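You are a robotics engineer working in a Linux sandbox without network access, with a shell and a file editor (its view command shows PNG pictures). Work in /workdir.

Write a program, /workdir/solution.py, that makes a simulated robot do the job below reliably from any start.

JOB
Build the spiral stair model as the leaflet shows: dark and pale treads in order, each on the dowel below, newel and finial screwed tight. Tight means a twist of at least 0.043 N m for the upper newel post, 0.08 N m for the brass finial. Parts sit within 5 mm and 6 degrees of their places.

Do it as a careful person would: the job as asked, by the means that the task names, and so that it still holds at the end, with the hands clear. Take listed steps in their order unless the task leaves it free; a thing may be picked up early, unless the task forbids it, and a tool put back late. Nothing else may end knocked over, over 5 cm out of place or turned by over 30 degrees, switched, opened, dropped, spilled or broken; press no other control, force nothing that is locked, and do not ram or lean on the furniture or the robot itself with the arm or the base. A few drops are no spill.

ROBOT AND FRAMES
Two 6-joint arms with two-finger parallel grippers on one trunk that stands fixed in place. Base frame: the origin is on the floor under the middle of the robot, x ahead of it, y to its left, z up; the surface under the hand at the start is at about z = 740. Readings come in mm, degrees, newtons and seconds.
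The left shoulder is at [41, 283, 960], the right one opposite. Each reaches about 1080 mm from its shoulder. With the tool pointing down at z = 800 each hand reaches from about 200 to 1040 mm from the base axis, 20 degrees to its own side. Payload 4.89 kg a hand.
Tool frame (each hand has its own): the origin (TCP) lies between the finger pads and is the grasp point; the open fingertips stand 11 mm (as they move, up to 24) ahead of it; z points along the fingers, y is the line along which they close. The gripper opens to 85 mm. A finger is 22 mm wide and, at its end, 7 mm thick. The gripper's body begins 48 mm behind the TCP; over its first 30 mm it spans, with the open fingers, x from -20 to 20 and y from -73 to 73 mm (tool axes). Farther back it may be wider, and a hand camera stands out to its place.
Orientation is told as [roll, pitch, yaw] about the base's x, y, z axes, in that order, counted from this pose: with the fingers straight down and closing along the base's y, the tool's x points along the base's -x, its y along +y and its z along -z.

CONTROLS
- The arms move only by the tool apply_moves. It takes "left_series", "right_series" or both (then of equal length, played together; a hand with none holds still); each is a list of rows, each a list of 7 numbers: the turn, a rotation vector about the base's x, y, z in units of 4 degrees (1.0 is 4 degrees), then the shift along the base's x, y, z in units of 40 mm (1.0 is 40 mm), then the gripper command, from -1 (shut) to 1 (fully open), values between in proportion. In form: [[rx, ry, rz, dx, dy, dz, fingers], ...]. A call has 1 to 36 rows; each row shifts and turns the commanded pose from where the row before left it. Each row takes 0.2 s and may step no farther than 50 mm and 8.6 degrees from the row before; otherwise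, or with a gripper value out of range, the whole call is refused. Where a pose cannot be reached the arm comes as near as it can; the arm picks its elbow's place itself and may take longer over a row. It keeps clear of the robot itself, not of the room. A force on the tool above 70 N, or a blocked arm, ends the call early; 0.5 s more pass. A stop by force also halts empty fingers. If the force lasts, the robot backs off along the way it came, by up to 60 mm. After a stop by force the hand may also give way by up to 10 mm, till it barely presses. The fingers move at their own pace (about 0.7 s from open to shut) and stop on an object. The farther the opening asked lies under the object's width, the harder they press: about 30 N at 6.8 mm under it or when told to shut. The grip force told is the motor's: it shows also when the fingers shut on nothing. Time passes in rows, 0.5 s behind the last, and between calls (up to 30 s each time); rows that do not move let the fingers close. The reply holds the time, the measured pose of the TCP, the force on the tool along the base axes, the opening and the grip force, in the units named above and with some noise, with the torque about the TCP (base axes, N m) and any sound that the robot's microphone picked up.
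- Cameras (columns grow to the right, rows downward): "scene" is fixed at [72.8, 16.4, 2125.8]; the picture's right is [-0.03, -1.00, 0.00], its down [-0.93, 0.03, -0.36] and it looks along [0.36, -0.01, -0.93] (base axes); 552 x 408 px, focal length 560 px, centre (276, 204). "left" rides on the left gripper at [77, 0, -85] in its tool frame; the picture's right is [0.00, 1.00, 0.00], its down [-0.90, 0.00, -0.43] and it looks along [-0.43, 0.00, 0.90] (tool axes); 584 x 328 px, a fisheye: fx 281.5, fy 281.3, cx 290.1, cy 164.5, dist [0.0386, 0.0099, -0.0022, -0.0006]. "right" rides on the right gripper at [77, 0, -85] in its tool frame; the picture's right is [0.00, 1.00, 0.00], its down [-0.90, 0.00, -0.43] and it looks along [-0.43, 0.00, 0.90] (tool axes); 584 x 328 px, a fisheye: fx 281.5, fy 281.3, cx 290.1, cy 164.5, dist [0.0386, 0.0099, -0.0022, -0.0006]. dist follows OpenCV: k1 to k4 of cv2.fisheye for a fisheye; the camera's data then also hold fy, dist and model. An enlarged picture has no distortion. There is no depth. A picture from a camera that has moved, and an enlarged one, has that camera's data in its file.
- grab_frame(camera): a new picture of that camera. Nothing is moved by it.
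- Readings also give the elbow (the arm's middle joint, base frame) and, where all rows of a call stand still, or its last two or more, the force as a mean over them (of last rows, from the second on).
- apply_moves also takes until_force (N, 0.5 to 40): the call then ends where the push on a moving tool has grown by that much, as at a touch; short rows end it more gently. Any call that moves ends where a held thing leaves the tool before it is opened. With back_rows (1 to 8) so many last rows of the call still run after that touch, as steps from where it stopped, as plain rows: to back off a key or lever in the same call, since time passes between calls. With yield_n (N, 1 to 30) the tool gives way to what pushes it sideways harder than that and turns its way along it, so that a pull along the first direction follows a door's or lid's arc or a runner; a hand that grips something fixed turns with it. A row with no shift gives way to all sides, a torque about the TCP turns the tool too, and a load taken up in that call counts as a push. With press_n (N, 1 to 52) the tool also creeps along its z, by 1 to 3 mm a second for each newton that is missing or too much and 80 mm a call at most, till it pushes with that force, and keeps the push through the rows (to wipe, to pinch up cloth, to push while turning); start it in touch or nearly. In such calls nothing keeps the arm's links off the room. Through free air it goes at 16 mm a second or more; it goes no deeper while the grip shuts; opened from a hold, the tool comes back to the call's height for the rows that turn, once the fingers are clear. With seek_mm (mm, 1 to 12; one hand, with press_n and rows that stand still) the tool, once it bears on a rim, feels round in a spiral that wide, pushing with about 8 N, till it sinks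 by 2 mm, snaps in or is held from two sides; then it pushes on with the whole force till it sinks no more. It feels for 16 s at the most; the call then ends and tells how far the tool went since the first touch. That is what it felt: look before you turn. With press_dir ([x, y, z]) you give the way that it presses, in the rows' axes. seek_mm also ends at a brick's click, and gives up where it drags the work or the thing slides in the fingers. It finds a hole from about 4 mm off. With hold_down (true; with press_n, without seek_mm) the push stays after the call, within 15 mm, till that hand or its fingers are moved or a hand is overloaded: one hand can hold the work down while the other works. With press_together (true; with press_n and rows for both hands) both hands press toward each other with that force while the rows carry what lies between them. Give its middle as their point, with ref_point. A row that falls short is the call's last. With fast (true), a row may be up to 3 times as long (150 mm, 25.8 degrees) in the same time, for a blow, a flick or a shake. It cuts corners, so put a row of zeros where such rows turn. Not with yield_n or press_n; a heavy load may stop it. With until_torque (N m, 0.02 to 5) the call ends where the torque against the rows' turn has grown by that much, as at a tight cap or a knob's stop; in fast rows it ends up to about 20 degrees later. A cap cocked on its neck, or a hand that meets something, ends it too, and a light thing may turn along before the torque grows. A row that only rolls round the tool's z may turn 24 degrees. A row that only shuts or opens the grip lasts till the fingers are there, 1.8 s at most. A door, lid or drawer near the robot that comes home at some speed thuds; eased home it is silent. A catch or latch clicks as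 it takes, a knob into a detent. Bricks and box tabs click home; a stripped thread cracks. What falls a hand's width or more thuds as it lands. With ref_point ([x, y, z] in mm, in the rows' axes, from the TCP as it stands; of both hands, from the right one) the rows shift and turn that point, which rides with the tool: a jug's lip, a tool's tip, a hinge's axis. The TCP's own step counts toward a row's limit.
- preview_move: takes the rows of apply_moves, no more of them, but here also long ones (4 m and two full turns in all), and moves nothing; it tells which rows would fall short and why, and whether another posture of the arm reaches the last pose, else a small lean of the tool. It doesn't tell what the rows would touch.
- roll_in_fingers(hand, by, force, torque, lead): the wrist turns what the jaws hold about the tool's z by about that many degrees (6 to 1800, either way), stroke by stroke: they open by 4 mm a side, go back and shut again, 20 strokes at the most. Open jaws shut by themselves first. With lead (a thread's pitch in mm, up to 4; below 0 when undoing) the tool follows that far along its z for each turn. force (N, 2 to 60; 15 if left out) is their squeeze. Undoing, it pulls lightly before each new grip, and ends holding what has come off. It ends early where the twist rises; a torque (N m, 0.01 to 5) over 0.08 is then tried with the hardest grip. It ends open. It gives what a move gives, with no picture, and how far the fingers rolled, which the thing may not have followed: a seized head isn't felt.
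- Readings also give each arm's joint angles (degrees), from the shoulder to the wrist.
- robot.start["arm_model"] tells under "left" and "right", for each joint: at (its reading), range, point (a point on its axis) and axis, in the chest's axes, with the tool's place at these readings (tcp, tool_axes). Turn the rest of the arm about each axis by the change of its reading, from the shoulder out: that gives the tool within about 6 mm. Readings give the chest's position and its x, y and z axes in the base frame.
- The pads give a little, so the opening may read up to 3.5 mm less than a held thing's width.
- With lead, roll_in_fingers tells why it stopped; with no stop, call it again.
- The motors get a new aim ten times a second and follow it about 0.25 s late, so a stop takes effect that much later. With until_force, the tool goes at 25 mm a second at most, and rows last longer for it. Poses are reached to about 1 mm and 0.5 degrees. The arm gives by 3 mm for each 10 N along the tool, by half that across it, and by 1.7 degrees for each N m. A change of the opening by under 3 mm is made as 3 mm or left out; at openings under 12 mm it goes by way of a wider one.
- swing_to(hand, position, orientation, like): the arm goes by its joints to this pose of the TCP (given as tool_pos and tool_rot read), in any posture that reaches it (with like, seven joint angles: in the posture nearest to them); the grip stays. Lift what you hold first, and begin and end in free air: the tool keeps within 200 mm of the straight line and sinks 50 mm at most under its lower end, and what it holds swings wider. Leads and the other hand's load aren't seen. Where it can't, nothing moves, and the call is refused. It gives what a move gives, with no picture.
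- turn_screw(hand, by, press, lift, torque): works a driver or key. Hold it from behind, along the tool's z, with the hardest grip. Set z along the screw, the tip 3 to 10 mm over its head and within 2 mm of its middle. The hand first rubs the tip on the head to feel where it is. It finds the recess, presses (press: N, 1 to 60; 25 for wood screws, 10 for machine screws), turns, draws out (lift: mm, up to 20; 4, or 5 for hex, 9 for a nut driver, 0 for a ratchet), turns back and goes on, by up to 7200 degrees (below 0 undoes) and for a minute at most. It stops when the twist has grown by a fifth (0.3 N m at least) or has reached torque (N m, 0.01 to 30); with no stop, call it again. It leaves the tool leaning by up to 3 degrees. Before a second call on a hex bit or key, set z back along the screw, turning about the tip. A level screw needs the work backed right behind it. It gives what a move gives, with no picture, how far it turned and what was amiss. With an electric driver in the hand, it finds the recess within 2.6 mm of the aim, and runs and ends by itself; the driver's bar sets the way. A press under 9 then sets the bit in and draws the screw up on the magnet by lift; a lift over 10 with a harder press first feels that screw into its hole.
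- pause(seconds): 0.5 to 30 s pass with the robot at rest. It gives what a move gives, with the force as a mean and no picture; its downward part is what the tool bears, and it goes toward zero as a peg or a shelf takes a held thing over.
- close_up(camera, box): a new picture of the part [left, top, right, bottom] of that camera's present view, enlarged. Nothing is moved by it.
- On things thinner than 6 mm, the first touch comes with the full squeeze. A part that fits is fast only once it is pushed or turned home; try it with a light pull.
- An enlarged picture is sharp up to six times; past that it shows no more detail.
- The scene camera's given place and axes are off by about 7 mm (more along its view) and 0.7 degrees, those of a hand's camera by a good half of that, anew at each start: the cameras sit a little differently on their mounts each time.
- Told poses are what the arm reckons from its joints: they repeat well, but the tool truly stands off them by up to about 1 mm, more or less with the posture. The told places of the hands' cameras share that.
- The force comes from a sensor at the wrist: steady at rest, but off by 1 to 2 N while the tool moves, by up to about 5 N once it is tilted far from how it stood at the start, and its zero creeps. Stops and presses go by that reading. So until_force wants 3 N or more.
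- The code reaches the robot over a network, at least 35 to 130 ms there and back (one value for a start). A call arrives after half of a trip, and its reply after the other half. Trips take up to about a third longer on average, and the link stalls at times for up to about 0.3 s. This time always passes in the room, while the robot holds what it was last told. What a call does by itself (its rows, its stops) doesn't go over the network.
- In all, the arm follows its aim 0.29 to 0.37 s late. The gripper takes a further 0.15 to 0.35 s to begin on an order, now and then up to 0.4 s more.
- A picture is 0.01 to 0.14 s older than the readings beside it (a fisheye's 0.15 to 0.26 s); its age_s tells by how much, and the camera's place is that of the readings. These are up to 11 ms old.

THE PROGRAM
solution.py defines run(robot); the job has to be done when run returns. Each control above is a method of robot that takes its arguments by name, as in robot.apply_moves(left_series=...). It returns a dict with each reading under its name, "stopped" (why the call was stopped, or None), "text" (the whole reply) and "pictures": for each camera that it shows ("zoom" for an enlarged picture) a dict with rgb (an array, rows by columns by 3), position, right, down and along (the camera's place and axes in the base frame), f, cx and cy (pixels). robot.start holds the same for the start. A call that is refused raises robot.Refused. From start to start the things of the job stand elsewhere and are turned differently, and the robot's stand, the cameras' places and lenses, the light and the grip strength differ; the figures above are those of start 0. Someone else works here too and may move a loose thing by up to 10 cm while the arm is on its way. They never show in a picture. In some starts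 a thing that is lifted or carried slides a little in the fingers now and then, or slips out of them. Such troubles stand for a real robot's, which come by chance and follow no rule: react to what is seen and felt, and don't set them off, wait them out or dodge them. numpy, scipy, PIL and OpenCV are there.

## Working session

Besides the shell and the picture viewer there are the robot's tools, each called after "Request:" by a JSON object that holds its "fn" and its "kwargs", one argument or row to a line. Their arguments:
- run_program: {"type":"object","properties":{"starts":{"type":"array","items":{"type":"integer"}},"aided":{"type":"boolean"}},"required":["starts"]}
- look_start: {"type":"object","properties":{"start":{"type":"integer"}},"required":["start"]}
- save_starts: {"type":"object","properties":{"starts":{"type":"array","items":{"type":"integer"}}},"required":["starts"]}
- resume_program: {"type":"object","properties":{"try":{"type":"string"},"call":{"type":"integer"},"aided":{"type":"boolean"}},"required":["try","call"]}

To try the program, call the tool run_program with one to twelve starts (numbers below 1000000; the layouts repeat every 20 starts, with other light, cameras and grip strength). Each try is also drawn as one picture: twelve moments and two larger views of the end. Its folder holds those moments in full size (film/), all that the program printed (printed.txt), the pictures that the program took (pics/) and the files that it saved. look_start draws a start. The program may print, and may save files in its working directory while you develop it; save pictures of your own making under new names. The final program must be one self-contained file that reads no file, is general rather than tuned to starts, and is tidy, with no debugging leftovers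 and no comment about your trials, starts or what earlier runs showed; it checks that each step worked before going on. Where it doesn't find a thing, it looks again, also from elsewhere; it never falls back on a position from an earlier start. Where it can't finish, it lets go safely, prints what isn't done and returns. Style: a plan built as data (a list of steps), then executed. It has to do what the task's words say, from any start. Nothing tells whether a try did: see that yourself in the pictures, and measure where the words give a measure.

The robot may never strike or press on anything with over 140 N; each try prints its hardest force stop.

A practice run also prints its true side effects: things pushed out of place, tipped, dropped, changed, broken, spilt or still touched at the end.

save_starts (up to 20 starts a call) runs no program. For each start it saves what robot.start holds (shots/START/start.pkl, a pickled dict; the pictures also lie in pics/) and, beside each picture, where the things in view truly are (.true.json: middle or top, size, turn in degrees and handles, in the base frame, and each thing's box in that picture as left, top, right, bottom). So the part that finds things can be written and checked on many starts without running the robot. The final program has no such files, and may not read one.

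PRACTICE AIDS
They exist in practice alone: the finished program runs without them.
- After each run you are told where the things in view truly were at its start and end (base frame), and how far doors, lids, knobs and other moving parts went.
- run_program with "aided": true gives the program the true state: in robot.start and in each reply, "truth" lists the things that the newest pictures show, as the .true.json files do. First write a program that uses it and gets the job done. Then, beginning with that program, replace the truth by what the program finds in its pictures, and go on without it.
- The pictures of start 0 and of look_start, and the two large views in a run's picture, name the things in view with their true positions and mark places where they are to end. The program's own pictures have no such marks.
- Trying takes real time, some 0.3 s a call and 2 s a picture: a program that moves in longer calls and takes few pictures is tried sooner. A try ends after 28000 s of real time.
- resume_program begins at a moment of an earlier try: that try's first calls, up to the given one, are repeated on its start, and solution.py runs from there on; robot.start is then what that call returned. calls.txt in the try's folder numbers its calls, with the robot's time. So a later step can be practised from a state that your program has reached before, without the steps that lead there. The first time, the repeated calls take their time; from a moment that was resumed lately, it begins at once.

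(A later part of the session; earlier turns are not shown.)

```bash
cd /workdir/dev; cat p3_find.py
```

```text
# ---------------------------------------------------------------- finding things on the table

CELL = 2.0
CHART_X, CHART_Y = np.arange(150, 1200, CELL), np.arange(-750, 750, CELL)
FLAT = (9, 9, 0.3, 0.1, 0.1, 12)
AREAS = {"brass": (250, 2500), "wood": (500, 12000)}


def tints(view):
    """Redness, blueness and brightness of each pixel, as logarithms counted from the table's green."""
    light = np.log(view.smooth + 3)
    tint = np.stack([light[..., 0] - light[..., 1], light[..., 2] - light[..., 1], light[..., 1]], -1)
    green = (tint[..., 0] < -0.15) & (tint[..., 1] > -0.25) & (tint[..., 2] > 3.6)
    return tint - (np.median(tint[green], axis=0) if green.sum() > 500 else np.float32([-0.31, -0.03, 4.6]))


def materials(tint):
    red, blue, light = np.moveaxis(tint, -1, 0)
    table = (red < 0.15) & (blue > -0.25)
    brass = (blue < -0.52) & (red < 0.5 - 0.3 * blue)
    plain = ~table & (blue > -0.16) & (red < 0.43)
    cherry = ~brass & (red > 0.73)
    return {"table": table, "brass": brass, "grey": plain & (light < 0.15), "paper": plain & (light > 0.15),
            "cherry": cherry, "tread": ~(table | brass | plain | cherry), "wood": ~(table | brass | plain)}


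class Chart:
    """A map of the table: for each material, the share of the views that show it at each place."""

    def __init__(self, views, z):
        self.z = z
        places = np.stack(np.broadcast_arrays(CHART_X[:, None], CHART_Y, z), -1)
        votes, count = {}, 0
        for view in views:
            seen = view.shows(places)
            count = count + seen
            for name, there in materials(view.sample(view.project(places), tints(view))).items():
                votes[name] = votes.get(name, 0) + (there & seen)
        self.share = {name: np.float32(v / np.maximum(count, 1)) for name, v in votes.items()}

    @staticmethod
    def cells(points):
        return (np.asarray(points)[..., :2] - [CHART_X[0], CHART_Y[0]]) / CELL

    def at(self, name, points):
        i, j = np.clip(np.round(self.cells(points)), 0, [len(CHART_X) - 1, len(CHART_Y) - 1]).astype(int).T
        return self.share[name][i, j]

    def on_table(self, xy):
        """Whether this place lies well within the table's rim."""
        green = cv2.morphologyEx(np.uint8(self.share["table"] > 0.7), cv2.MORPH_OPEN, np.ones((9, 9), np.uint8))
        return green.any() and cv2.pointPolygonTest(cv2.convexHull(cv2.findNonZero(green)), tuple(self.cells(xy)[::-1]), True) * CELL > 25

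    def search(self, field, outline, yaws, least, most, around=None):
        """Poses at which the outline lies on the field, with none of it (or with `around`) next to the outline."""
        middle = (outline.max(0) + outline.min(0)) / 2
        half = int(np.linalg.norm(outline - middle, axis=1).max() / CELL) + 9
        scores = []
        for yaw in yaws:
            inside = np.zeros((2 * half + 1,) * 2, np.uint8)
            corners = carry(level((0, 0, 0), yaw), outline - middle)[:, 1::-1] / CELL + half
            cv2.fillPoly(inside, [np.int32(np.round(corners))], 1)
            distance = cv2.distanceTransform(1 - inside, cv2.DIST_L2, 3) * CELL
            ring = (distance > 5) & (distance < 13)
            score = cv2.filter2D(field, -1, np.float32(inside / inside.sum() - (around is None) * ring / ring.sum()))
            scores.append(score if around is None else score * cv2.filter2D(around, -1, np.float32(ring / ring.sum())))
        best, which, found = np.max(scores, axis=0), np.argmax(scores, axis=0), []
        while len(found) < most and best.max() > least:
            i, j = np.unravel_index(best.argmax(), best.shape)
            found.append(level((CHART_X[i], CHART_Y[j], self.z), yaws[which[i, j]]) @ frame(-middle))
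            taken = self.cells(carry(found[-1], outline))[:, ::-1]
            cv2.polylines(best, [np.int32(taken)], True, 0, 12)
            cv2.fillPoly(best, [np.int32(taken)], 0)
        return found

    def blobs(self, name, smallest, largest):
        """Middle and long direction of each patch of that material with an area between these (square mm)."""
        mask = cv2.morphologyEx(np.uint8(self.share[name] > 0.45), cv2.MORPH_CLOSE, np.ones((3, 3), np.uint8))
        count, labels = cv2.connectedComponents(mask)
        for label in range(1, count):
            i, j = np.nonzero(labels == label)
            if smallest < len(i) * CELL ** 2 < largest:
                xy = np.c_[CHART_X[i], CHART_Y[j]]
                long = np.linalg.eigh(np.cov(xy.T))[1][:, 1]
                yield xy.mean(0), float(np.degrees(np.arctan2(long[1], long[0])))


def best_views(views, points, count=2):
    """The views that show these points whole and most nearly from above."""
    def merit(view):
        return view.shows(points).mean() + 0.3 * unit(view.pose[:3, 3] - points.mean(0))[2]
    ranked = sorted(views, key=merit, reverse=True)
    return ranked[:1] + [view for view in ranked[1:count] if view.shows(points).all()]


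def slack_of(part):
    """How far a part that is at rest may be from its supposed pose, in its own axes."""
    if part.astray():
        return 3, 3, 3, 2, 2, 2
    if not part.upright():
        return 0.3, 9, 9, 25, 1, 0.01
    return {"post": (3, 3, 0.7, 1, 1, 0.01), "finial": FLAT[:5] + (0.01,), "collar": FLAT[:5] + (0.01,)}.get(part.kind, FLAT)


def best_fit(views, guesses, reaches=(8, 6, 4, 2, 1)):
    """Of several guesses at a part at rest, the one that the pictures confirm best, and that share."""
    fits = [fit_model(views, MODELS[part.kind], part.pose, slack_of(part), reaches) for part in guesses]
    best = int(np.argmax([share for _, share in fits]))
    return Part(guesses[best].kind, fits[best][0]), fits[best][1]


def shade_of(view, pose):
    """Whether the tread at this pose is dark or pale."""
    spots = carry(pose, grid([12, 20, 28, 60, 70, 80], [-8, 0, 8], [0]))
    spots = spots[view.shows(spots) | (np.arange(len(spots)) < 3)]
    red, blue, light = np.median(view.sample(view.project(spots), tints(view)), axis=0)
    return "pale" if light - 3 * (red + blue) > -0.68 else "dark"


def end_for_end(part):
    about = frame((BODIES[part.kind].max(0) + BODIES[part.kind].min(0)) / 2)
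    return Part(part.kind, part.pose @ about @ level((0, 0, 0), 180) @ inv(about))


def find_flat_parts(views):
    """The treads and the landing, where they lie flat on the table."""
    chart, found = Chart(views, TABLE + 9), []
    for kind, material, most in (("pale", "tread", 18), ("landing", "cherry", 3)):
        for pose in chart.search(chart.share[material], OUTLINES[kind], np.arange(0, 360, 7.5), 0.4, most):
            guess = Part(kind, at_height(pose, TABLE + THICK))
            if chart.on_table(guess.middle()[:2]):
                seen = best_views(views, carry(guess.pose, OUTLINES[kind]), 1)
                part, share = best_fit(seen, [guess, end_for_end(guess)])
                log("flat", kind, part.pose[:2, 3], share) if share < 0.75 else None
                if share > 0.6:
                    found.append(Part(shade_of(seen[0], part.pose), part.pose) if kind == "pale" else part)
    return found


def find_standing_post(views):
    """The post, if it stands in its stand or on the table."""
    field = cv2.GaussianBlur(np.mean([Chart(views, TABLE + z).share["brass"] for z in (35, 60, 85, 105)], axis=0), (0, 0), 1.5)
    i, j = np.unravel_index(field.argmax(), field.shape)
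    log("standing post", CHART_X[i], CHART_Y[j], field.max())
    return [resting("post", (CHART_X[i], CHART_Y[j]), 0, floor=TABLE + 3)] if field.max() > 0.55 else []


def find_unknown(views, material):
    """Things of this material on the table or the plinth; a close look has to tell what they are and how they lie."""
    chart = Chart(views, TABLE + 14)
    return [Part(material, level([*xy, TABLE], yaw)) for xy, yaw in chart.blobs(material, *AREAS[material]) if chart.on_table(xy)]


def find_fixtures(views):
    """The plinth (its yaw is known only up to a quarter turn), the post's stand and the leaflet."""
    top = Chart(views, PLINTH_TOP)
    grey, found = top.share["grey"] + 0.7 * top.share["brass"], []
    for pose in top.search(grey + 0.7 * top.share["wood"], PLINTH, np.arange(0, 90, 5.0), 0.45, 1, top.share["table"]):
        found.append(best_fit(best_views(views, carry(pose, PLINTH)), [Part("plinth", pose)])[0])
    found += [Part("stand", pose) for pose in top.search(grey, STAND, np.arange(0, 90, 15.0), 0.45, 1, top.share["table"])]
    floor = Chart(views, TABLE)
    ahead = np.roll(floor.share["table"], int(14 / CELL), axis=0)
    strip = np.array([[0, -1, 0], [8, -1, 0], [8, 1, 0], [0, 1, 0]]) * [1, LEAFLET_WIDTH / 2, 1]
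    found += [Part("leaflet", pose) for pose in floor.search(floor.share["paper"] * ahead, strip, np.arange(-40, 41, 2.0), 0.2, 1)]
    return found


def fit_near(views, part, reach, slack, model=None):
    """Fit a part near its supposed pose; if that fails, from guesses round it."""
    reaches = (reach, 0.7 * reach, 0.4 * reach, 1.2, 0.7, 0.5)
    best = (part, 0.0)
    for shift in [np.zeros(3)] + list(polar(1.4 * reach, np.arange(0, 360, 60))):
        pose, share = fit_model(views, model or MODELS[part.kind], shifted(part.pose, shift), slack, reaches)
        best = max(best, (Part(part.kind, pose), share), key=lambda fit: fit[1])
        if share > 0.75:
            break
    return best


def fit_mount(fits, pose, start):
    """The camera's correction and the part's, six numbers each, that agree with all views; and the typical miss."""
    slack = np.array([5, 5, 5, 0.6, 0.6, 0.6, 20, 20, 0.7, 0.2, 0.2, 10])

    def errors(x):
        return np.concatenate([misses(view, matches, pose @ nudge(x[6:]), view.told @ nudge(x[:6])) for view, matches in fits])

    rough = least_squares(lambda x: np.r_[errors(x), x / slack], start).x
    best = least_squares(lambda x: np.r_[errors(x) / np.sqrt(1 + errors(x) ** 2 / 0.3), x / slack], rough).x
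    return best, float(np.percentile(np.abs(errors(best)), 75))


def fit_stray(views, kind, xy, floor):
    """Fit a tread or landing that lies any way up near this place, on the floor or on other things."""
    chart, fits = Chart(views[:1], floor + 20), []
    wall = np.array([[-16, -9, 0], [92, -9, 0], [92, 9, 0], [-16, 9, 0]])
    for outline, rolls in ((OUTLINES[kind], (0, 180)), (wall, (90, -90))):
        for place in chart.search(chart.share["wood"], outline, np.arange(0, 180 if rolls[0] else 360, 5.0), 0.25, 2):
            middle = carry(place, (outline.max(0) + outline.min(0)) / 2)
            for roll, end, (rise, pitch) in product(rolls, (0, 180), ((0, 0), (0, 13), (0, -13), (18, 0))):
                if np.linalg.norm(middle[:2] - xy) < 50:
                    guess = resting(kind, middle, yaw_of(place) + end, turn("y", pitch) @ turn("x", roll), floor + rise)
                    fits.append(fit_model(views, SOLIDS[kind], guess.pose, (9, 9, 9, 15, 10, 10), (8, 6, 4, 2, 1)))
    pose, share = max(fits, key=lambda fit: fit[1], default=(np.eye(4), 0.0))
    return Part(kind, pose), share


def fit_in_hand(view, part, hand_pose):
    """Fit a held part. The pads leave it free to slide along them and to pitch, but hardly anything else."""
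    heading = part.pose if part.kind in OUTLINES else part.pose @ level((0, 0, 0), yaw_of(inv(part.pose) @ hand_pose))
    pads = hand_pose @ frame((0, 0, 12))
    best, slack = (part, 0.0), (1.5, 1, 0.7, 0.15, 1.0, 3 if part.kind in OUTLINES else 0.01)
    for pitch in (0, 8, -8, 16, -16, 28, -28, 42, -42):
        guess = Part(part.kind, pads @ frame(axes=turn("y", pitch)) @ inv(pads) @ heading)
        best = max(best, fit_near([view], guess, 3, np.add(slack, [0, 0, 0, 0, 3 * bool(pitch), 0])), key=lambda fit: fit[1])
        if best[1] > 0.6:
            break
    return Part(part.kind, best[0].pose @ inv(heading) @ part.pose), best[1]


def fit_newel(view, pose):
    """Find the newel by the four rims on its top. Returns the shift from this pose, and how well they show."""
    shifts = grid(np.arange(-5, 5, 0.12), np.arange(-5, 5, 0.12), [0])
    light = np.log(cv2.GaussianBlur(view.rgb, (0, 0), 0.12 * view.scale(pose[:3, 3])) + 15)
    brass = np.clip((light[..., 1] - light[..., 2] - 0.3) / 0.15, 0, 1)
    score = 0
    for radius, z in ((6.0, -1.0), (5.2, 0), (3.0, STUD - 1.2), (2.0, STUD)):
        rims = [carry(pose, polar(radius + by, np.arange(0, 360, 10), z)) for by in (-0.2, 0.2)]
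        inner, outer = (view.project(shifts[:, None] + rim) for rim in rims)
        step = np.linalg.norm(view.sample(inner, light) - view.sample(outer, light), axis=2)
        score = score + np.mean(np.tanh(step / 0.25) * view.sample(inner, brass), axis=1) / 4
    return shifts[score.argmax()], float(score.max())


def newel_top(pose, shoulder):
    """The body of what stands of the newel above this pose."""
    return carry(at_height(pose, shoulder), np.r_[rod(6.5, min(pose[2, 3] - shoulder, 0), 0), rod(3.5, 0, STUD)])


def fit_on_newel(view, guesses, shoulder):
    """Of several guesses at a part on the newel, the one that the picture confirms best, and that share."""
    kind, fits = guesses[0].kind, []
    model = Turned(POST_PROFILE, (-50, STUD)) if kind == "post" else MODELS[kind]
    for guess in guesses:
        covers = [newel_top(guess.pose, shoulder)] if isinstance(model, Faces) and guess.pose[2, 3] < shoulder + STUD else []
        fits.append(fit_model([view.without(covers)], model, guess.pose, (0.7, 0.7, 3, 0.3, 0.3, 4 if kind in OUTLINES else 0.01)))
    pose, share = max(fits, key=lambda fit: fit[1])
    return Part(kind, pose), share
```

```bash
cd /workdir/dev; cat p4_cell.py
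```

```text
# ---------------------------------------------------------------- the table, and moving about over it

LOOKOUT = 1110.0
SURVEY = [(450, 400, 15), (740, 400, 8), (700, 120, 5), (450, 120, 15)]
SURVEY_AGAIN = [(360, 560, 15), (680, 560, 15), (780, 280, -8), (620, 0, -8), (360, 100, 15)]
CALIBRATION = [(0, 0, 190, 0), (0, 0, 310, 110), (0, 0, 310, -110), (90, 0, 190, 0), (-90, 0, 190, 0), (0, 25, 190, 0)]
HOVER = 45.0
CROSSING = TABLE + 110.0
MARGIN = 18.0
UPWARD = list(grid([0], [0], [0, 30, 60, 90, 120, 160, 200, 250, 300]))
SIDEWARD = list(polar(110.0, np.arange(0, 360, 45), np.array([[0], [80], [160], [260]])).reshape(-1, 3))


class Cell:
    """The two hands and what is known of the things round them.

    The plinth's frame has its x along the first tread; built parts are kept in that frame.
    feared holds places where a lost part may be, doubted those where a part was not found as it should be.
    """

    def __init__(self, robot):
        readings = dict(robot.start)
        self.hands = [Hand(robot, side, readings) for side in ("left", "right")]
        self.fixtures, self.loose, self.built, self.feared, self.doubted = {}, [], [], [], []

    @property
    def plinth(self):
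        return self.fixtures["plinth"]

    def stair(self):
        return [Part(part.kind, self.plinth.pose @ part.pose) for part in self.built]

    def has(self, kind):
        return any(part.kind == kind for part in self.built)

    def shoulder(self):
        return UPPER_SHOULDER if self.has("post") else LOWER_SHOULDER

    def missing(self, kinds):
        """How many parts of these kinds are neither built in nor known to lie about."""
        return sum(kind in kinds for _, kind in PLAN) - sum(part.kind in kinds for part in self.built + self.loose)

    def model_bodies(self):
        """The bodies of the newel and of what is built on it."""
        return [carry(self.plinth.pose, rod(10, 0, self.shoulder() + STUD - PLINTH_TOP))] + [part.body() for part in self.stair()]

    def obstacles(self, but=None):
        parts = list(self.fixtures.values()) + self.loose + self.stair() + self.feared
        return np.concatenate([[[0, 0, -1e3]]] + [part.body() for part in parts if part is not but])

    # ---- travel

    def room(self, hand, pose, points):
        """The least room round the hand and what it holds."""
        room = hand.clearance(pose, points, hand.gap)
        if hand.held:
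            body = BODIES[hand.held.kind]
            room = min(room, box_distance(carry(inv(pose @ hand.hold), points), np.array([[body.min(0), body.max(0)]])),
                       carry(pose @ hand.hold, body)[:, 2].min() - TABLE)
        return room

    def clear(self, hand, start, goal, points, least):
        return all(self.room(hand, pose, points) > least for pose in hand.line(start, goal, 25))

    def exits(self, hand, pose, lowest, offsets, points):
        """Poses in free air that a straight line joins to this one, each with its cost."""
        least = np.clip(self.room(hand, pose, points) - 1.5, -1, 10)
        ends = [(np.abs(by).sum(), shifted(at_height(pose, max(pose[2, 3], lowest)), by)) for by in offsets]
        return [(cost, end) for cost, end in ends if self.room(hand, end, points) > MARGIN and self.clear(hand, pose, end, points, least)]

    def way(self, hand, start, goal, offsets):
        """The lowest clear way: out into free air, across and in. Empty if there is none."""
        points = self.obstacles()
        lowest = CROSSING if np.linalg.norm((goal - start)[:2, 3]) > 60 else min(start[2, 3], goal[2, 3])
        pairs = product(*(self.exits(hand, pose, lowest, offsets, points) for pose in (start, goal)))
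        for (_, out), (_, into) in sorted(pairs, key=lambda pair: pair[0][0] + pair[1][0])[:300]:
            if self.clear(hand, out, into, points, MARGIN):
                return [out, into, goal]
        return []

    def route(self, hand, goal):
        """A clear way to the goal; where there is no direct one, by way of a pose high over the hand's side of the table."""
        home = tool((450, 330 * hand.sign, LOOKOUT), 0)
        for stops, offsets in product(([goal], [home, goal]), (UPWARD, UPWARD + SIDEWARD)):
            ways = [self.way(hand, a, b, offsets) for a, b in zip([hand.pose] + stops, stops)]
            if all(ways):
                return sum(ways, [])
        raise Trouble(f"the {hand.side} hand has no clear way")

    def travel(self, hand, goal):
        for other in self.hands:
            if other is not hand:
                self.park(other)
        if hand.move(*self.route(hand, goal)) or difference(hand.pose, goal)[0] > 6:
            raise Trouble(f"the {hand.side} hand was stopped on its way")

    def park(self, hand):
        goal = tool((360, 540 * hand.sign, LOOKOUT), 0)
        if difference(hand.pose, goal)[0] > 20:
            hand.move(*self.route(hand, goal))

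    def nearest_hands(self, point):
        return sorted(self.hands, key=lambda hand: -hand.sign * point[1])

    # ---- looking

    def look(self, points, distance, leans=(22, 5, -12), yaws=ROUND_YAWS, hands=None):
        """An enlarged picture of these points, from the first viewpoint that a hand can take."""
        middle, obstacles = (points.max(0) + points.min(0)) / 2, self.obstacles()
        for farther in (0, 50, 110, 180):
            for lean in leans:
                for hand in hands or self.nearest_hands(middle):
                    for yaw in yaws:
                        pose = looking_at(middle, distance + farther, yaw, lean)
                        if hand.arm.reaches(pose) and self.room(hand, pose, obstacles) > 22:
                            self.travel(hand, pose)
                            return hand.zoom(points)
        raise Trouble("no viewpoint is within reach")

    def survey(self, spots):
        views = []
        for hand in self.hands:
            hand.jaws(85)
            for x, y, lean in spots:
                self.travel(hand, tool((x, y * hand.sign, LOOKOUT), 0, lean))
                views.append((hand, hand.enlarge((126, 0, 454, 328))))
        return views

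    def take_stock(self, survey):
        """Work out from the survey's pictures where everything is."""
        for hand, view in survey:
            view.pose = view.told @ hand.mount
        views = [view for _, view in survey]
        found = {part.kind: part for part in find_fixtures(views)}
        if "plinth" not in found:
            raise Trouble("the plinth is not to be seen")
        if self.built:
            turns = [found["plinth"].pose @ level((0, 0, 0), yaw) for yaw in (0, 90, 180, 270)]
            found["plinth"].pose = min(turns, key=lambda pose: difference(pose, self.plinth.pose)[1])
        self.fixtures.update(found)
        views = [view.without(self.model_bodies() + [part.body() for part in [found.get("leaflet")] if part]) for view in views]
        self.loose = [part for part in find_flat_parts(views) if all(np.linalg.norm(part.middle() - at) > 30 for at in self.doubted)]
        self.doubted = []
        views = [view.without([carry(part.pose, HANDRAIL) for part in self.loose if part.kind == "landing"]) for view in views]
        if not self.has("post"):
            self.loose += find_standing_post(views)
        views = [view.without([carry(part.pose, rod(11, -POST_LENGTH, STUD)) for part in self.loose if part.kind == "post"]) for view in views]
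        self.loose += find_unknown(views, "brass")
        if self.missing(OUTLINES) > 0:
            self.loose += find_unknown([view.without(self.flat_bodies()) for view in views], "wood")
        log("stock", " ".join(part.kind[:2] for part in self.loose))

    def flat_bodies(self):
        return [part.body() for part in self.loose if part.kind in OUTLINES]

    def calibrate(self, hand):
        """Find how the camera sits on the hand, from several views of one tread."""
        treads = [part for part in self.loose if part.kind in SHADES]
        points = self.obstacles()
        for part in sorted(treads, key=lambda part: np.linalg.norm(part.middle()[:2] - [520, 280 * hand.sign]))[:3]:
            start, fits, six, spread = part.pose, [], np.zeros(12), 1.0
            for yaw, lean, distance, aside in CALIBRATION:
                pose = shifted(looking_at(part.middle(), distance, yaw, lean), (0, aside, 0))
                while self.room(hand, pose, points) < 22 and pose[2, 3] < LOOKOUT:
                    pose = shifted(pose, -20 * pose[:3, :3] @ CAMERA_LOOKS)
                self.travel(hand, pose)
                view = hand.zoom(part.body(), 1.4)
                seen, share = fit_near([view], part, 8, (9, 9, 5, 0.5, 0.5, 9))
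                log("cal", hand.side, seen.pose[:3, 3], share) if share < 0.8 else None
                if share > 0.6:
                    fits.append((view, match_edges(view, MODELS[part.kind], seen.pose, 0.5)[0]))
                    six, spread = fit_mount(fits, start, six)
                    hand.mount, part.pose = nudge(six[:6]), start @ nudge(six[6:])
            log("mount", hand.side, six[:6], len(fits), spread)
            if len(fits) >= len(CALIBRATION) - 1 and spread < 0.3:
                return
            hand.mount = np.eye(4)
        raise Trouble(f"the {hand.side} camera could not be calibrated")

    def measure_plinth(self):
        """Look straight down on the top tread, or on the plinth; while that is bare, turn its frame to the dowel."""
        stair = self.stair()
        for mark in [part for part in stair if part.kind in OUTLINES][-1:] + [self.plinth]:
            if mark is self.plinth:
                view = self.look(carry(mark.pose, 1.08 * PLINTH), 340)
                covers = self.model_bodies()
            else:
                view = self.look(carry(mark.pose, 1.2 * OUTLINES[mark.kind]), 240)
                covers = [newel_top(mark.pose, self.shoulder())]
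            seen, share = fit_near([view.without(covers)], mark, 6, FLAT)
            log("plinth by", mark.kind, (inv(mark.pose) @ seen.pose)[:3, 3], yaw_of(inv(mark.pose) @ seen.pose), share)
            if share > 0.45:
                break
        else:
            raise Trouble("the plinth is not where it was")
        pose = seen.pose @ inv(mark.pose) @ self.plinth.pose
        self.plinth.pose = level((*pose[:2, 3], PLINTH_TOP), yaw_of(pose))
        if not stair:
            turns = [self.plinth.pose @ level((0, 0, 0), yaw) for yaw in (0, 90, 180, 270)]
            spots = HOLE + grid([-1, 0, 1], [-1, 0, 1], [5])
            redness = [np.median(view.sample(view.project(carry(pose, spots)), tints(view))[:, 0]) for pose in turns]
            self.plinth.pose = turns[int(np.argmax(redness))]
            log("dowel", yaw_of(self.plinth.pose), np.array(redness))

    def floor_at(self, xy):
        return PLINTH_TOP if np.abs(carry(inv(self.plinth.pose), [*xy, 0])[:2]).max() < PLINTH.max() else TABLE

    def identify_brass(self, thing):
        """Look closely at a brass thing. Returns the part that it is, or None."""
        xy, long = thing.pose[:2, 3], self.missing(["post"]) > 0
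        floor = self.floor_at(xy)
        view = self.look(rod(70 if long else 32, 0, 20) + [*xy, floor], 200).without(self.model_bodies())
        for middle, yaw in Chart([view], floor + 11).blobs("brass", *AREAS["brass"]):
            if np.linalg.norm(middle - xy) < 25:
                ways = [("collar", 0, STANDING), ("finial", 0, STANDING)] + list(product(["finial"] + long * ["post"], (0, 180), [LYING]))
                part, share = best_fit([view], [resting(kind, middle, yaw + end, way, floor) for kind, end, way in ways], (5, 3, 2, 1, 0.6))
                log("brass", part.kind, part.pose[:3, 3], part.pose[:3, 2], share)
                if share > 0.45:
                    return part
        return None

    def identify_wood(self, thing):
        """Look at a wooden thing from above and from three sides. Returns the part that it is, or None."""
        xy = thing.pose[:2, 3]
        points = rod(75, 0, 40) + [*xy, self.floor_at(xy)]
        views = [self.look(points, 260)]
        views += [self.look(points, 240, (-8, 5), [yaw + by for by in (0, 25, -25, 50, -50)]) for yaw in (0, 120, -120)]
        views = [view.without(self.model_bodies()) for view in views]
        log("wood at", xy, "t", self.hands[0].readings["time"])
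        kinds = [kind for kind, like in (("pale", SHADES), ("landing", ["landing"])) if self.missing(like) > 0]
        part, share = max((fit_stray(views, kind, xy, self.floor_at(xy)) for kind in kinds), key=lambda fit: fit[1], default=(None, 0))
        log("wood", part and part.kind, part and part.pose[:3, 3], part and part.pose[2, :3], share)
        if share < 0.45:
            return None
        return Part(shade_of(views[0], part.pose), part.pose) if part.kind in SHADES else part

    def identify(self, kind):
        """Look closely at all unknown wooden things, and at brass ones until a part of this kind is among them."""
        for thing in list(self.loose):
            part = None
            if thing.kind == "wood":
                part = self.identify_wood(thing)
            elif thing.kind == "brass" and kind in DIAMETER and self.missing([kind]) > 0:
                part = self.identify_brass(thing)
            if part:
                self.loose[self.loose.index(thing)] = part

    def measure_post(self, post):
        """Measure a standing post from two sides."""
        middle = carry(post.pose, rod(14, -POST_LENGTH + 20, STUD))
        views = [self.look(middle, 260, (-15, 0), [yaw + by for by in (0, 30, -30, 180)]) for yaw in (-45, 45)]
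        seen, share = fit_near(views, post, 6, (6, 6, 2.5, 3, 3, 0.01), Turned(POST_PROFILE, (-90, STUD)))
        log("post", seen.pose[:3, 3] - post.pose[:3, 3], tilt_of(seen.pose), share)
        if share < 0.5:
            raise Trouble("the post is not where it was")
        post.pose = seen.pose

    def inspect(self, hand, part):
        """Measure a part closely, from where the hand stands."""
        view = hand.zoom(part.body(), 1.3)
        flat = part.kind in OUTLINES
        seen, share = fit_near([view], part, 5 if flat else 3, slack_of(part), SOLIDS[part.kind] if part.astray() else None)
        log("inspect", part.kind, seen.pose[:3, 3] - part.pose[:3, 3], difference(seen.pose, part.pose)[1], share)
        if share < (0.65 if flat and not part.astray() else 0.45) or (part.kind in SHADES and shade_of(view, seen.pose) != part.kind):
            self.doubted.append(part.middle())
            raise Trouble(f"the {part.kind} part is not where it was")
        if part.kind != "post" or not part.upright():
            part.pose = seen.pose

    # ---- taking and putting

    @staticmethod
    def can_hold(hand, pose, grip, points, rises=(0, HOVER)):
        """Whether the hand can hold a part that has this pose, and come and go from above."""
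        poses = [backed(pose @ grip.pose, rise) for rise in rises]
        return all(hand.arm.reaches(pose, 4.0) and hand.clearance(pose, points, grip.opening) > 2.5 for pose in poses)

    def free_spots(self, kind, points):
        """Middles of empty patches of the table where a part may be put down."""
        reach = np.ptp(BODIES[kind][:, :2], axis=0).max() / 2 + 35
        spots = sorted(grid(np.arange(400, 841, 55), np.arange(-440, 441, 55)), key=lambda xy: np.hypot(xy[0] - 520, abs(xy[1]) - 230))
        return [xy for xy in spots if np.linalg.norm(points[:, :2] - xy, axis=1).min() > reach]

    def pick(self, hand, part, grip):
        hand.jaws(grip.opening)
        self.travel(hand, backed(part.pose @ grip.pose, HOVER + 15 * (part.kind == "post" and part.upright())))
        self.inspect(hand, part)
        goal = part.pose @ grip.pose
        if hand.move(backed(goal, HOVER - 5), backed(goal, 12), step=5, until_force=8) or hand.move(goal, step=2.5, until_force=6):
            hand.move(backed(hand.pose, HOVER), step=10)
            self.doubted.append(part.middle())
            raise Trouble(f"the fingers met something at the {part.kind} part")
        hand.settle(goal, 0.8)
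        hand.jaws(0)
        log("grip", hand.side, grip.name, hand.gap)
        hand.held, hand.hold, hand.taken_at = part, inv(hand.pose) @ part.pose, hand.pose
        self.loose.remove(part)
        if abs(hand.gap - grip.width) > 4:
            self.let_go(hand, grip.opening)
            raise Trouble(f"the {part.kind} part is not in the fingers")

    @staticmethod
    def let_go(hand, opening):
        hand.jaws(opening)
        hand.held = hand.hold = None
        hand.move(backed(hand.pose, HOVER), step=12)

    def put_down(self, hand, pose):
        part, width = Part(hand.held.kind, pose), hand.gap
        goal = pose @ inv(hand.hold)
        self.travel(hand, raised(goal, HOVER))
        if hand.move(raised(goal, 8), step=3, until_force=6) and part.kind == "post" and hand.gap > 6:
            hand.play([hand.pose] * 3, press_n=8, seek_mm=5)
        hand.move(at_height(hand.pose, goal[2, 3] - 1.2), step=1.5, until_force=4)
        log("put down", hand.pose[:3, 3] - goal[:3, 3])
        if hand.gap < 6:
            raise Trouble(f"the {part.kind} part slipped out")
        self.let_go(hand, width + 11)
        self.loose.append(Part("wood", level([*part.middle()[:2], TABLE], 0)) if part.astray() else part)
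```

```bash
cd /workdir/dev; cat p5_job.py; cat x_run.py; cat x_drop.py
```

```text
# ---------------------------------------------------------------- the job

TORQUE = {"post": 0.09, "finial": 0.14}
PITCH = 1.0
TRIES = 6
ASIDE = [(x, side * y, 0) for x, y in ((-36, 0), (-46, 0), (-20, 42), (-42, 22), (-20, 53), (0, 60)) for side in (1, -1)[:1 + bool(y)]]
AIMS = [np.zeros(3)] * 2 + list(polar(1.2, np.arange(0, 360, 90)))


class Job(Cell):
    """Carries out the plan's steps."""

    def __init__(self, robot):
        super().__init__(robot)
        self.tried, self.ready = [], False

    def step(self, number):
        """Where a tread or the landing is to end; the lowest is number 0."""
        return self.plinth.pose @ level((0, 0, (number + 1) * THICK), number * STEP_ANGLE)

    def seats(self, kind):
        """Where the next part, of this kind, is to end; a round one may end at any yaw."""
        if kind in OUTLINES:
            return [self.step(sum(part.kind in OUTLINES for part in self.built))]
        return [level((*self.plinth.pose[:2, 3], UPPER_SHOULDER), yaw) for yaw in ROUND_YAWS]

    def prepare(self, spots):
        for hand in self.hands:
            hand.move(at_height(hand.pose, LOOKOUT))
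        survey = self.survey(spots)
        self.take_stock(survey)
        for hand in self.hands:
            self.calibrate(hand)
        self.take_stock(survey)
        self.measure_plinth()
        self.ready = True
        self.make_way()

    # ---- choosing

    def takes(self, part, grips, points):
        for grip in grips:
            for hand in self.nearest_hands(part.middle()):
                failed = any(hand is other and max(difference(part.pose @ grip.pose, pose)) < 4 for other, pose in self.tried[-2:])
                if not failed and self.can_hold(hand, part.pose, grip, points):
                    yield hand, grip

    def sighting_pose(self, hand, kind, grip, seat, points):
        """A tool pose that has the held part beside the newel's tip and both in the camera's view, or None."""
        over = at_height(seat, self.shoulder() + STUD + DEPTH[kind] + 22)
        tip = rod(7.5, 0, STUD) + [*seat[:2, 3], self.shoulder()]
        for aside in ASIDE:
            place = shifted(over, turn("z", yaw_of(over @ grip.pose)) @ aside)
            pose = place @ grip.pose
            if all(hand.arm.reaches(at, 2.0) and hand.clearance(at, points, grip.width) > 10 for at in (over @ grip.pose, pose)):
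                if hand.would_see(pose, grip.width, tip, [Part(kind, place).body()]):
                    return pose
        return None

    def first_move(self, part, detours, points):
        """Hand, grip and goal of the first move that brings the part to its seat, by way of so many places on the table."""
        if not detours:
            for hand, grip in self.takes(part, fitting_grips(part), points):
                for seat in self.seats(part.kind):
                    lift = self.shoulder() + STUD + DEPTH[part.kind] - seat[2, 3]
                    if self.can_hold(hand, seat, grip, points, (0, lift / 2, lift)):
                        if self.sighting_pose(hand, part.kind, grip, seat, points) is not None:
                            return hand, grip, seat
            return None
        if detours == 2 and (part.upright() or part.kind in OUTLINES):
            return None
        takes = list(islice(self.takes(part, moving_grips(part), points), 4))
        for xy, yaw in product(self.free_spots(part.kind, points)[:24] if takes else [], ROUND_YAWS):
            for hand, grip in takes:
                there = resting(part.kind, xy, yaw, grip.attitude if detours == 1 else LYING)
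                if self.can_hold(hand, there.pose, grip, points):
                    if self.first_move(resting(part.kind, xy, yaw) if detours == 1 else there, detours - 1, points):
                        return hand, grip, there.pose
                    break
        return None

    def take(self, part, hand, grip):
        self.tried.append((hand, part.pose @ grip.pose))
        self.pick(hand, part, grip)

    def shift(self, part, hand, grip, goal):
        self.take(part, hand, grip)
        self.lift(hand)
        self.put_down(hand, goal)

    def make_way(self):
        """Move aside the parts that the growing stair would shut in."""
        for kind in ("collar", "finial"):
            self.identify(kind)
        steps = [kind for _, kind in PLAN if kind in OUTLINES]
        stair = np.concatenate([Part(kind, self.step(number)).body() for number, kind in enumerate(steps)])
        for part in [part for part in self.loose if part.kind in MODELS and part.kind != "post" and not part.astray()]:
            points = self.obstacles(part)
            if not any(self.takes(part, moving_grips(part), np.r_[points, stair])):
                moves = (self.first_move(part, detours, points) for detours in (1, 2))
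                move = next(filter(None, moves), None)
                log("make way", part.kind, move is not None)
                if move:
                    self.shift(part, *move)

    def fetch(self, kind):
        """Take a part of this kind, a stray one first, in a grip that fits it on the newel. Returns hand, grip and seat."""
        for _ in range(5):
            self.identify(kind)
            parts = [part for part in self.loose if part.kind == kind]
            if kind == "post" and parts and parts[0].upright() and parts[0].pose[2, 3] < LOWER_SHOULDER:
                self.measure_post(parts[0])
            parts.sort(key=lambda part: np.linalg.norm(part.middle() - self.plinth.pose[:3, 3]))
            choices = sorted(product(parts, range(3)), key=lambda choice: (not choice[0].astray(), choice[1]))
            moves = ((part, detours, self.first_move(part, detours, self.obstacles(part))) for part, detours in choices)
            part, detours, move = next((found for found in moves if found[2]), (None, 0, None))
            if move is None:
                break
            if not detours:
                self.take(part, *move[:2])
                return move
            self.shift(part, *move)
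        self.tried = []
        raise Trouble(f"no {kind} part is to be had")

    # ---- fitting

    @staticmethod
    def height(hand):
        """The z of the held part's underside."""
        return (hand.pose @ hand.hold)[2, 3] - DEPTH[hand.held.kind]

    @staticmethod
    def holding(hand):
        if hand.gap < 6:
            raise Trouble(f"the {hand.held.kind} part slipped out")

    def over_newel(self, hand):
        return np.linalg.norm((hand.pose @ hand.hold - self.plinth.pose)[:2, 3]) < 10

    def lift(self, hand):
        """Lift the held part off the table, or off the newel."""
        if self.over_newel(hand):
            stopped = hand.move(raised(hand.pose, max(self.shoulder() + STUD + 15 - self.height(hand), 1)), step=4, until_force=12)
        else:
            stopped = hand.move(raised(hand.pose, HOVER), step=8)
        self.holding(hand)
        if stopped:
            raise Trouble(f"the {hand.held.kind} part could not be lifted")
        self.feared = []

    def sight(self, hand, grip, seat):
        """With the part held beside the newel's tip, measure both from the same place. Returns the corrected seat."""
        kind = hand.held.kind
        newel = level((*self.plinth.pose[:2, 3], self.shoulder()), 0)
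        pose = self.sighting_pose(hand, kind, grip, seat, self.obstacles())
        if pose is None:
            raise Trouble(f"the {kind} part cannot be brought to the newel in this grip")
        self.travel(hand, pose)
        held = Part(kind, hand.pose @ hand.hold)
        seen, share = fit_in_hand(hand.zoom(held.body()[BODIES[kind][:, 0] < 75], 1.3), held, hand.pose)
        by, sure = fit_newel(hand.zoom(carry(newel, rod(12, 0, STUD))), newel)
        change = inv(held.pose) @ seen.pose
        log("sight", change[:3, 3], Rotation.from_matrix(change[:3, :3]).as_rotvec(degrees=True), share, "newel", by[:2], sure)
        if share > 0.45:
            hand.hold = inv(hand.pose) @ seen.pose
        if share <= 0.45 or max(difference(inv(hand.hold), grip.pose)) > 7:
            raise Trouble(f"the {kind} part has shifted in the fingers")
        if sure < 0.38:
            raise Trouble("the newel is not where it was")
        self.plinth.pose = shifted(self.plinth.pose, by)
        return shifted(seat, by)

    def sink(self, hand, z, zero, step, limit):
        """Lower the held part's underside to z, giving way to side forces. False if something bears it up before."""
        side, stalls = np.zeros(3), 0
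        for _ in range(20):
            before = self.height(hand)
            if before < z + 0.6 or stalls == 3:
                break
            stopped = hand.move(shifted(hand.pose, side - [0, 0, min(before - z, 5 * step)]), step=step, rest=2, until_force=limit)
            force = (hand.feel() if stopped else hand.read("mean force")) - zero
            self.holding(hand)
            side = np.clip(force * [0.1, 0.1, 0], -0.6, 0.6)
            stalls += bool(stopped) and self.height(hand) > before - 1
            log("   sink", self.height(hand) - z, force) if np.abs(force).max() > 4 else None
            if force[2] > 0.7 * limit or (stopped and force[2] > 1.5):
                hand.move(shifted(hand.pose, side + [0, 0, max(force[2] - 2, 0) / 4]), rest=0)
                return False
        return self.height(hand) < z + 2

    def thread(self, hand, seat, rim):
        """Bring the held part over the newel and down past the rim at this z.

        Returns the force on the free hand, or None if the part does not go on.
        """
        def with_underside_at(z):
            return at_height(seat, z + DEPTH[kind]) @ inv(hand.hold)

        kind, tip = hand.held.kind, self.shoulder() + STUD
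        self.feared = self.places_on_newel(kind)
        hand.move(at_height(with_underside_at(0), hand.pose[2, 3]), with_underside_at(tip + 4), step=20)
        hand.settle(with_underside_at(tip + 4))
        zero = hand.feel()
        self.holding(hand)
        if not hand.move(with_underside_at(rim + 3), step=2.5, until_force=6):
            hand.settle(with_underside_at(rim + 3))
            if self.sink(hand, rim - 4, zero, 1.5, 7):
                return zero
        log("missed", self.height(hand) - rim)
        return None

    def lower(self, hand, seat, zero):
        """Slide the held part down the newel and onto the dowel. False if it does not come down to its seat."""
        bottom, axis = seat[2, 3] - DEPTH[hand.held.kind], frame(seat[:3, 3])
        log("on", (inv(seat) @ hand.pose @ hand.hold)[:2, 3])
        for twist in (2, -4, 6, -8, None):
            if self.sink(hand, bottom + DOWEL_HEIGHT + 2, zero, 4, 14):
                self.sink(hand, bottom - 3, zero, 1.5, 7)
            log("seat", self.height(hand) - bottom)
            if twist is None or not bottom + 3 < self.height(hand) < bottom + DOWEL_HEIGHT + 4:
                break
            hand.move(raised(hand.pose, 4), axis @ level((0, 0, 4), twist) @ inv(axis) @ hand.pose, step=4)
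        return self.height(hand) < bottom + 3

    def release(self, hand, grip, seat):
        """Let go of a part on the newel, and see that it sits in its place."""
        kind = hand.held.kind
        self.let_go(hand, grip.opening)
        part = Part(kind, seat)
        seen, share = fit_on_newel(hand.zoom(part.body()[BODIES[kind][:, 2] > -50], 1.3), [part], self.shoulder())
        at = inv(seat) @ seen.pose
        log("placed", at[:3, 3], yaw_of(at), tilt_of(at), share)
        if share < 0.45 or max(difference(seen.pose, seat)) > 4.5:
            raise Trouble(f"the {kind} part does not sit in its place")
        self.count_in(part)

    def count_in(self, part):
        self.built.append(Part(part.kind, inv(self.plinth.pose) @ part.pose))
        self.tried, self.feared = [], []

    def stack(self, kind):
        hand, grip, seat = self.fetch(kind)
        for aim in AIMS:
            self.lift(hand)
            seat = self.sight(hand, grip, seat)
            zero = self.thread(hand, shifted(seat, aim), self.shoulder())
            if zero is not None and self.lower(hand, seat, zero):
                return self.release(hand, grip, seat)
        raise Trouble(f"the {kind} part does not go down to its seat")

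    def set_on_stud(self, hand, grip, seat):
        """Lower the held part over the stud till its thread bears. Returns the corrected seat."""
        for aim in AIMS:
            self.lift(hand)
            seat = self.sight(hand, grip, seat)
            zero = self.thread(hand, shifted(seat, aim), self.shoulder() + STUD - 0.5)
            if zero is not None:
                self.sink(hand, self.shoulder(), zero, 1.0, 4)
                return seat
        raise Trouble(f"the {hand.held.kind} part does not go on the stud")

    def screw(self, kind):
        hand, grip, seat = self.fetch(kind)
        if not self.over_newel(hand):
            seat = self.set_on_stud(hand, grip, seat)
        log("caught", (inv(seat) @ hand.pose @ hand.hold)[:3, 3])
        self.feared = self.places_on_newel(kind)
        for _ in range(10):
            stopped = hand.roll(by=360, lead=PITCH, torque=TORQUE[kind])
            if "twist" in (stopped or "") and hand.readings["fingers rolled"] < 60:
                log("tight", self.height(hand) - seat[2, 3] + DEPTH[kind])
                return self.release(hand, grip, seat)
            hand.move(tool((*seat[:2, 3], hand.pose[2, 3]), yaw_of(hand.pose) + 180), step=2)
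        raise Trouble(f"the {kind} part does not come tight")

    # ---- second tries

    def places_on_newel(self, kind):
        seat = self.seats(kind)[0]
        return [Part(kind, at_height(seat, z)) for z in np.arange(seat[2, 3], self.shoulder() + STUD + DEPTH[kind] + 3, 5)]

    def unload(self, hand):
        """Put what the hand holds back where it was taken from; failing that, let go of it."""
        hand.feel()
        if hand.held and hand.gap > 6 and hand.opening == 0:
            try:
                if self.over_newel(hand):
                    self.lift(hand)
                self.put_down(hand, self.resting_place(hand))
            except Trouble as trouble:
                print(trouble)
        if hand.held:
            self.let_go(hand, hand.gap + 11)
        if self.ready and np.linalg.norm((hand.pose - self.plinth.pose)[:2, 3]) < 60:
            hand.move(raised(hand.pose, max(self.shoulder() + 55 - hand.pose[2, 3], 0)), step=12)

    def resting_place(self, hand):
        part, points = hand.held, self.obstacles()
        if part.kind == "post" and np.linalg.norm((hand.taken_at - self.plinth.pose)[:2, 3]) > 60:
            return hand.taken_at @ hand.hold
        if np.linalg.norm((part.pose - self.plinth.pose)[:2, 3]) > 60:
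            return part.pose
        for xy in self.free_spots(part.kind, points):
            for yaw in ROUND_YAWS:
                pose = resting(part.kind, xy, yaw).pose
                if all(hand.clearance(raised(pose, rise) @ inv(hand.hold), points, hand.gap + 11) > 2.5 for rise in (0, HOVER)):
                    return pose
        raise Trouble(f"there is no room to put the {part.kind} part down")

    def search_newel(self, kind):
        """See whether a part was left on the newel; it is either in its place or to be taken again."""
        places = self.feared = self.places_on_newel(kind)
        view = self.look(np.r_[places[0].body(), places[-1].body()], 260, (-5, 8, 22))
        yaws = (0, 7, -7) if kind in OUTLINES else (0,)
        seen, share = fit_on_newel(view, [Part(kind, part.pose @ level((0, 0, 0), yaw)) for part in places for yaw in yaws], self.shoulder())
        log("on newel?", (inv(places[0].pose) @ seen.pose)[:3, 3], difference(seen.pose, places[0].pose)[1], share)
        self.feared = []
        if share > 0.55 and seen.pose[2, 3] > places[0].pose[2, 3] - 5:
            self.loose = [part for part in self.loose if part.kind != "wood" and (part.kind != kind or kind in SHADES)]
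            if kind not in TORQUE and max(difference(seen.pose, places[0].pose)) < 3.5:
                self.count_in(places[0])
            else:
                self.loose.append(seen)

    def recover(self, kind, spots):
        before = self.plinth.pose
        for hand in self.hands:
            self.unload(hand)
        self.take_stock(self.survey(spots))
        self.measure_plinth()
        if self.feared:
            self.search_newel(kind)
        elif difference(before, self.plinth.pose)[0] > 15:
            self.make_way()

    def do(self, action, kind):
        """Carry out one step; after each trouble, look at everything again and try anew."""
        done = len(self.built)
        for attempt in range(TRIES):
            try:
                spots = SURVEY + SURVEY_AGAIN * (attempt > 1)
                if not self.ready:
                    self.prepare(spots)
                elif attempt:
                    self.recover(kind, spots)
                if len(self.built) == done:
                    getattr(self, action)(kind)
                return True
            except Trouble as trouble:
                log("!! TROUBLE", trouble, "t", self.hands[0].readings["time"])
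                print(f"{trouble}; looking again")
        return False

    def finish(self):
        for hand in self.hands:
            try:
                self.unload(hand)
                self.park(hand)
            except Trouble as trouble:
                print(trouble)
import pickle
RESUME, BASE, UPTO = None, 0, 16
def save(job, n):
    t = job.hands[0].readings["time"]
    pickle.dump(dict(fixtures={k: p.pose for k, p in job.fixtures.items()}, loose=[(p.kind, p.pose) for p in job.loose],
                     built=[(p.kind, p.pose) for p in job.built], mounts=[h.mount for h in job.hands],
                     openings=[h.opening for h in job.hands]), open(f"state{n}.pkl", "wb"))
    log("== state", n, "t", t, "call", job.hands[0].robot.last + BASE)
def load(job, f):
    d = pickle.load(open(f, "rb"))
    job.fixtures = {k: Part(k, p) for k, p in d["fixtures"].items()}
    job.loose, job.built = [Part(*p) for p in d["loose"]], [Part(*p) for p in d["built"]]
    for h, m, o in zip(job.hands, d["mounts"], d["openings"]): h.mount, h.opening = m, o
class Counted:
    def __init__(s, r): s.r, s.n, s.start = r, 0, dict(r.start)
    def __getattr__(s, k):
        f = getattr(s.r, k)
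        if k == "Refused": return f
        def g(**a):
            s.n += 1
            o = f(**a)
            if "time" in o and k not in ("close_up", "grab_frame"): s.last = s.n
            return o
        return g
def begin(robot):
    robot = Counted(robot)
    if "left" not in robot.start["pictures"] or "right" not in robot.start["pictures"]:
        robot.start["pictures"] = {c: robot.grab_frame(camera=c)["pictures"][c] for c in ("left", "right")}
    return Job(robot)
def run(robot):
    job = begin(robot)
    if RESUME: load(job, "/workdir/runs/" + RESUME); job.ready = True
    for action, kind in PLAN[len(job.built):UPTO]:
        if not job.do(action, kind):
            print("gave up at", len(job.built)); break
        save(job, len(job.built))
    job.finish()
import os, traceback
from PIL import Image
def leaflet(job):
    robot = job.hands[0].robot
    for h in job.hands: job.park(h)
    v = View(robot.start["pictures"]["scene"])
    px = v.project(job.fixtures["leaflet"].body()[BODIES["leaflet"][:, 0] <= 155])
    lo, hi = np.clip(px.min(0), 0, v.size), np.clip(px.max(0), 0, v.size)
    r = robot.close_up(camera="scene", box=[int(x) for x in (*lo, *hi)])
    Image.fromarray(np.uint8(r["pictures"]["zoom"]["rgb"])[..., :3]).save("leaflet.png")
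def misplace(job, kind, how):
    parts = sorted([p for p in job.loose if p.kind == kind], key=lambda p: np.linalg.norm(p.middle()[:2] - [520, 0]))
    if kind == "post": job.measure_post(parts[0])
    P = job.plinth.pose
    for part in parts:
        pts = job.obstacles(part)
        free = job.free_spots("pale", pts)[:20]
        others = [p for p in job.loose if p.kind in SHADES and p is not part]
        grips, att, floor, spots = moving_grips(part)[:10], STANDING, TABLE + 45, free
        if how == "side": att, floor = turn("x", 62), TABLE + 45
        if how == "side2": att, floor = turn("x", -62), TABLE + 45
        if how == "flip": grips, att, floor = [Grip((12, 0, 3 - THICK), 33, 180, 60)], turn("y", 60) @ turn("x", 180), TABLE + 3
        if how == "edge": spots, floor = [carry(P, (x, y, 0))[:2] for x, y in ((-103, 30), (30, -103), (-30, 103))], TABLE + 50
        if how == "plinth": spots, floor = [carry(P, (x, y, 0))[:2] for x, y in ((-62, 30), (30, -62), (-30, 62))], TABLE + 50
        if how == "onto": spots = [p.middle()[:2] + [12, 8] for p in others]
        if how == "high": floor, att = TABLE + 160, turn("y", 25) @ turn("x", 15)
        if how == "lay": att, floor = turn("y", 35), TABLE + 10
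        for hand, grip in job.takes(part, grips, pts):
            for xy, yaw in product(spots, ROUND_YAWS):
                there = resting(kind, xy, yaw + 20, att, floor)
                if job.can_hold(hand, there.pose, grip, pts) and min(np.linalg.norm(pts - q, axis=1).min() for q in there.body()[::4]) > 10:
                    job.pick(hand, part, grip); job.lift(hand)
                    job.travel(hand, raised(there.pose @ inv(hand.hold), 40)); hand.move(there.pose @ inv(hand.hold), step=8, until_force=8)
                    hand.jaws(85); log("## dropped", how, xy, "t", hand.readings["time"]); return
    log("## no way to", how)
CASES = {0: ["screw"], 1: ["screw"], 2: ["back"], 3: ["back"], 4: ["lay"], 5: ["lay"], 6: ["side", "edge"], 7: ["flip", "onto"], 8: ["side2", "plinth"], 9: ["onto", "flip"], 10: ["edge", "high"], 11: ["high", "side"]}
FIRST = 108
def run(robot):
    s = int(os.getcwd().split("start")[-1])
    job = begin(robot)
    try:
        job.prepare(SURVEY)
    except Trouble as t:
        log("!! prepare", t)
    try: leaflet(job)
    except Exception as e: log("leaflet", e)
    for how in CASES[(s - FIRST) % 12]:
        try:
            if how in ("screw", "back", "lay"):
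                try:
                    if how == "back":
                        hand, grip, seat = job.fetch("post"); job.lift(hand); job.sight(hand, grip, seat)
                    if how == "lay": misplace(job, "post", how)
                except Trouble as t: log("!!", t)
                if how != "screw": job.recover("post", SURVEY)
                if job.do("screw", "post") and how != "lay": job.do("screw", "finial")
            else:
                try: misplace(job, "pale", how)
                except Trouble as t: log("!!", t)
                job.recover("pale", SURVEY)
                save(job, 100 + len(job.built))
                job.do("stack", "pale")
            save(job, len(job.built))
        except Exception:
            log(traceback.format_exc())
    job.finish()
```

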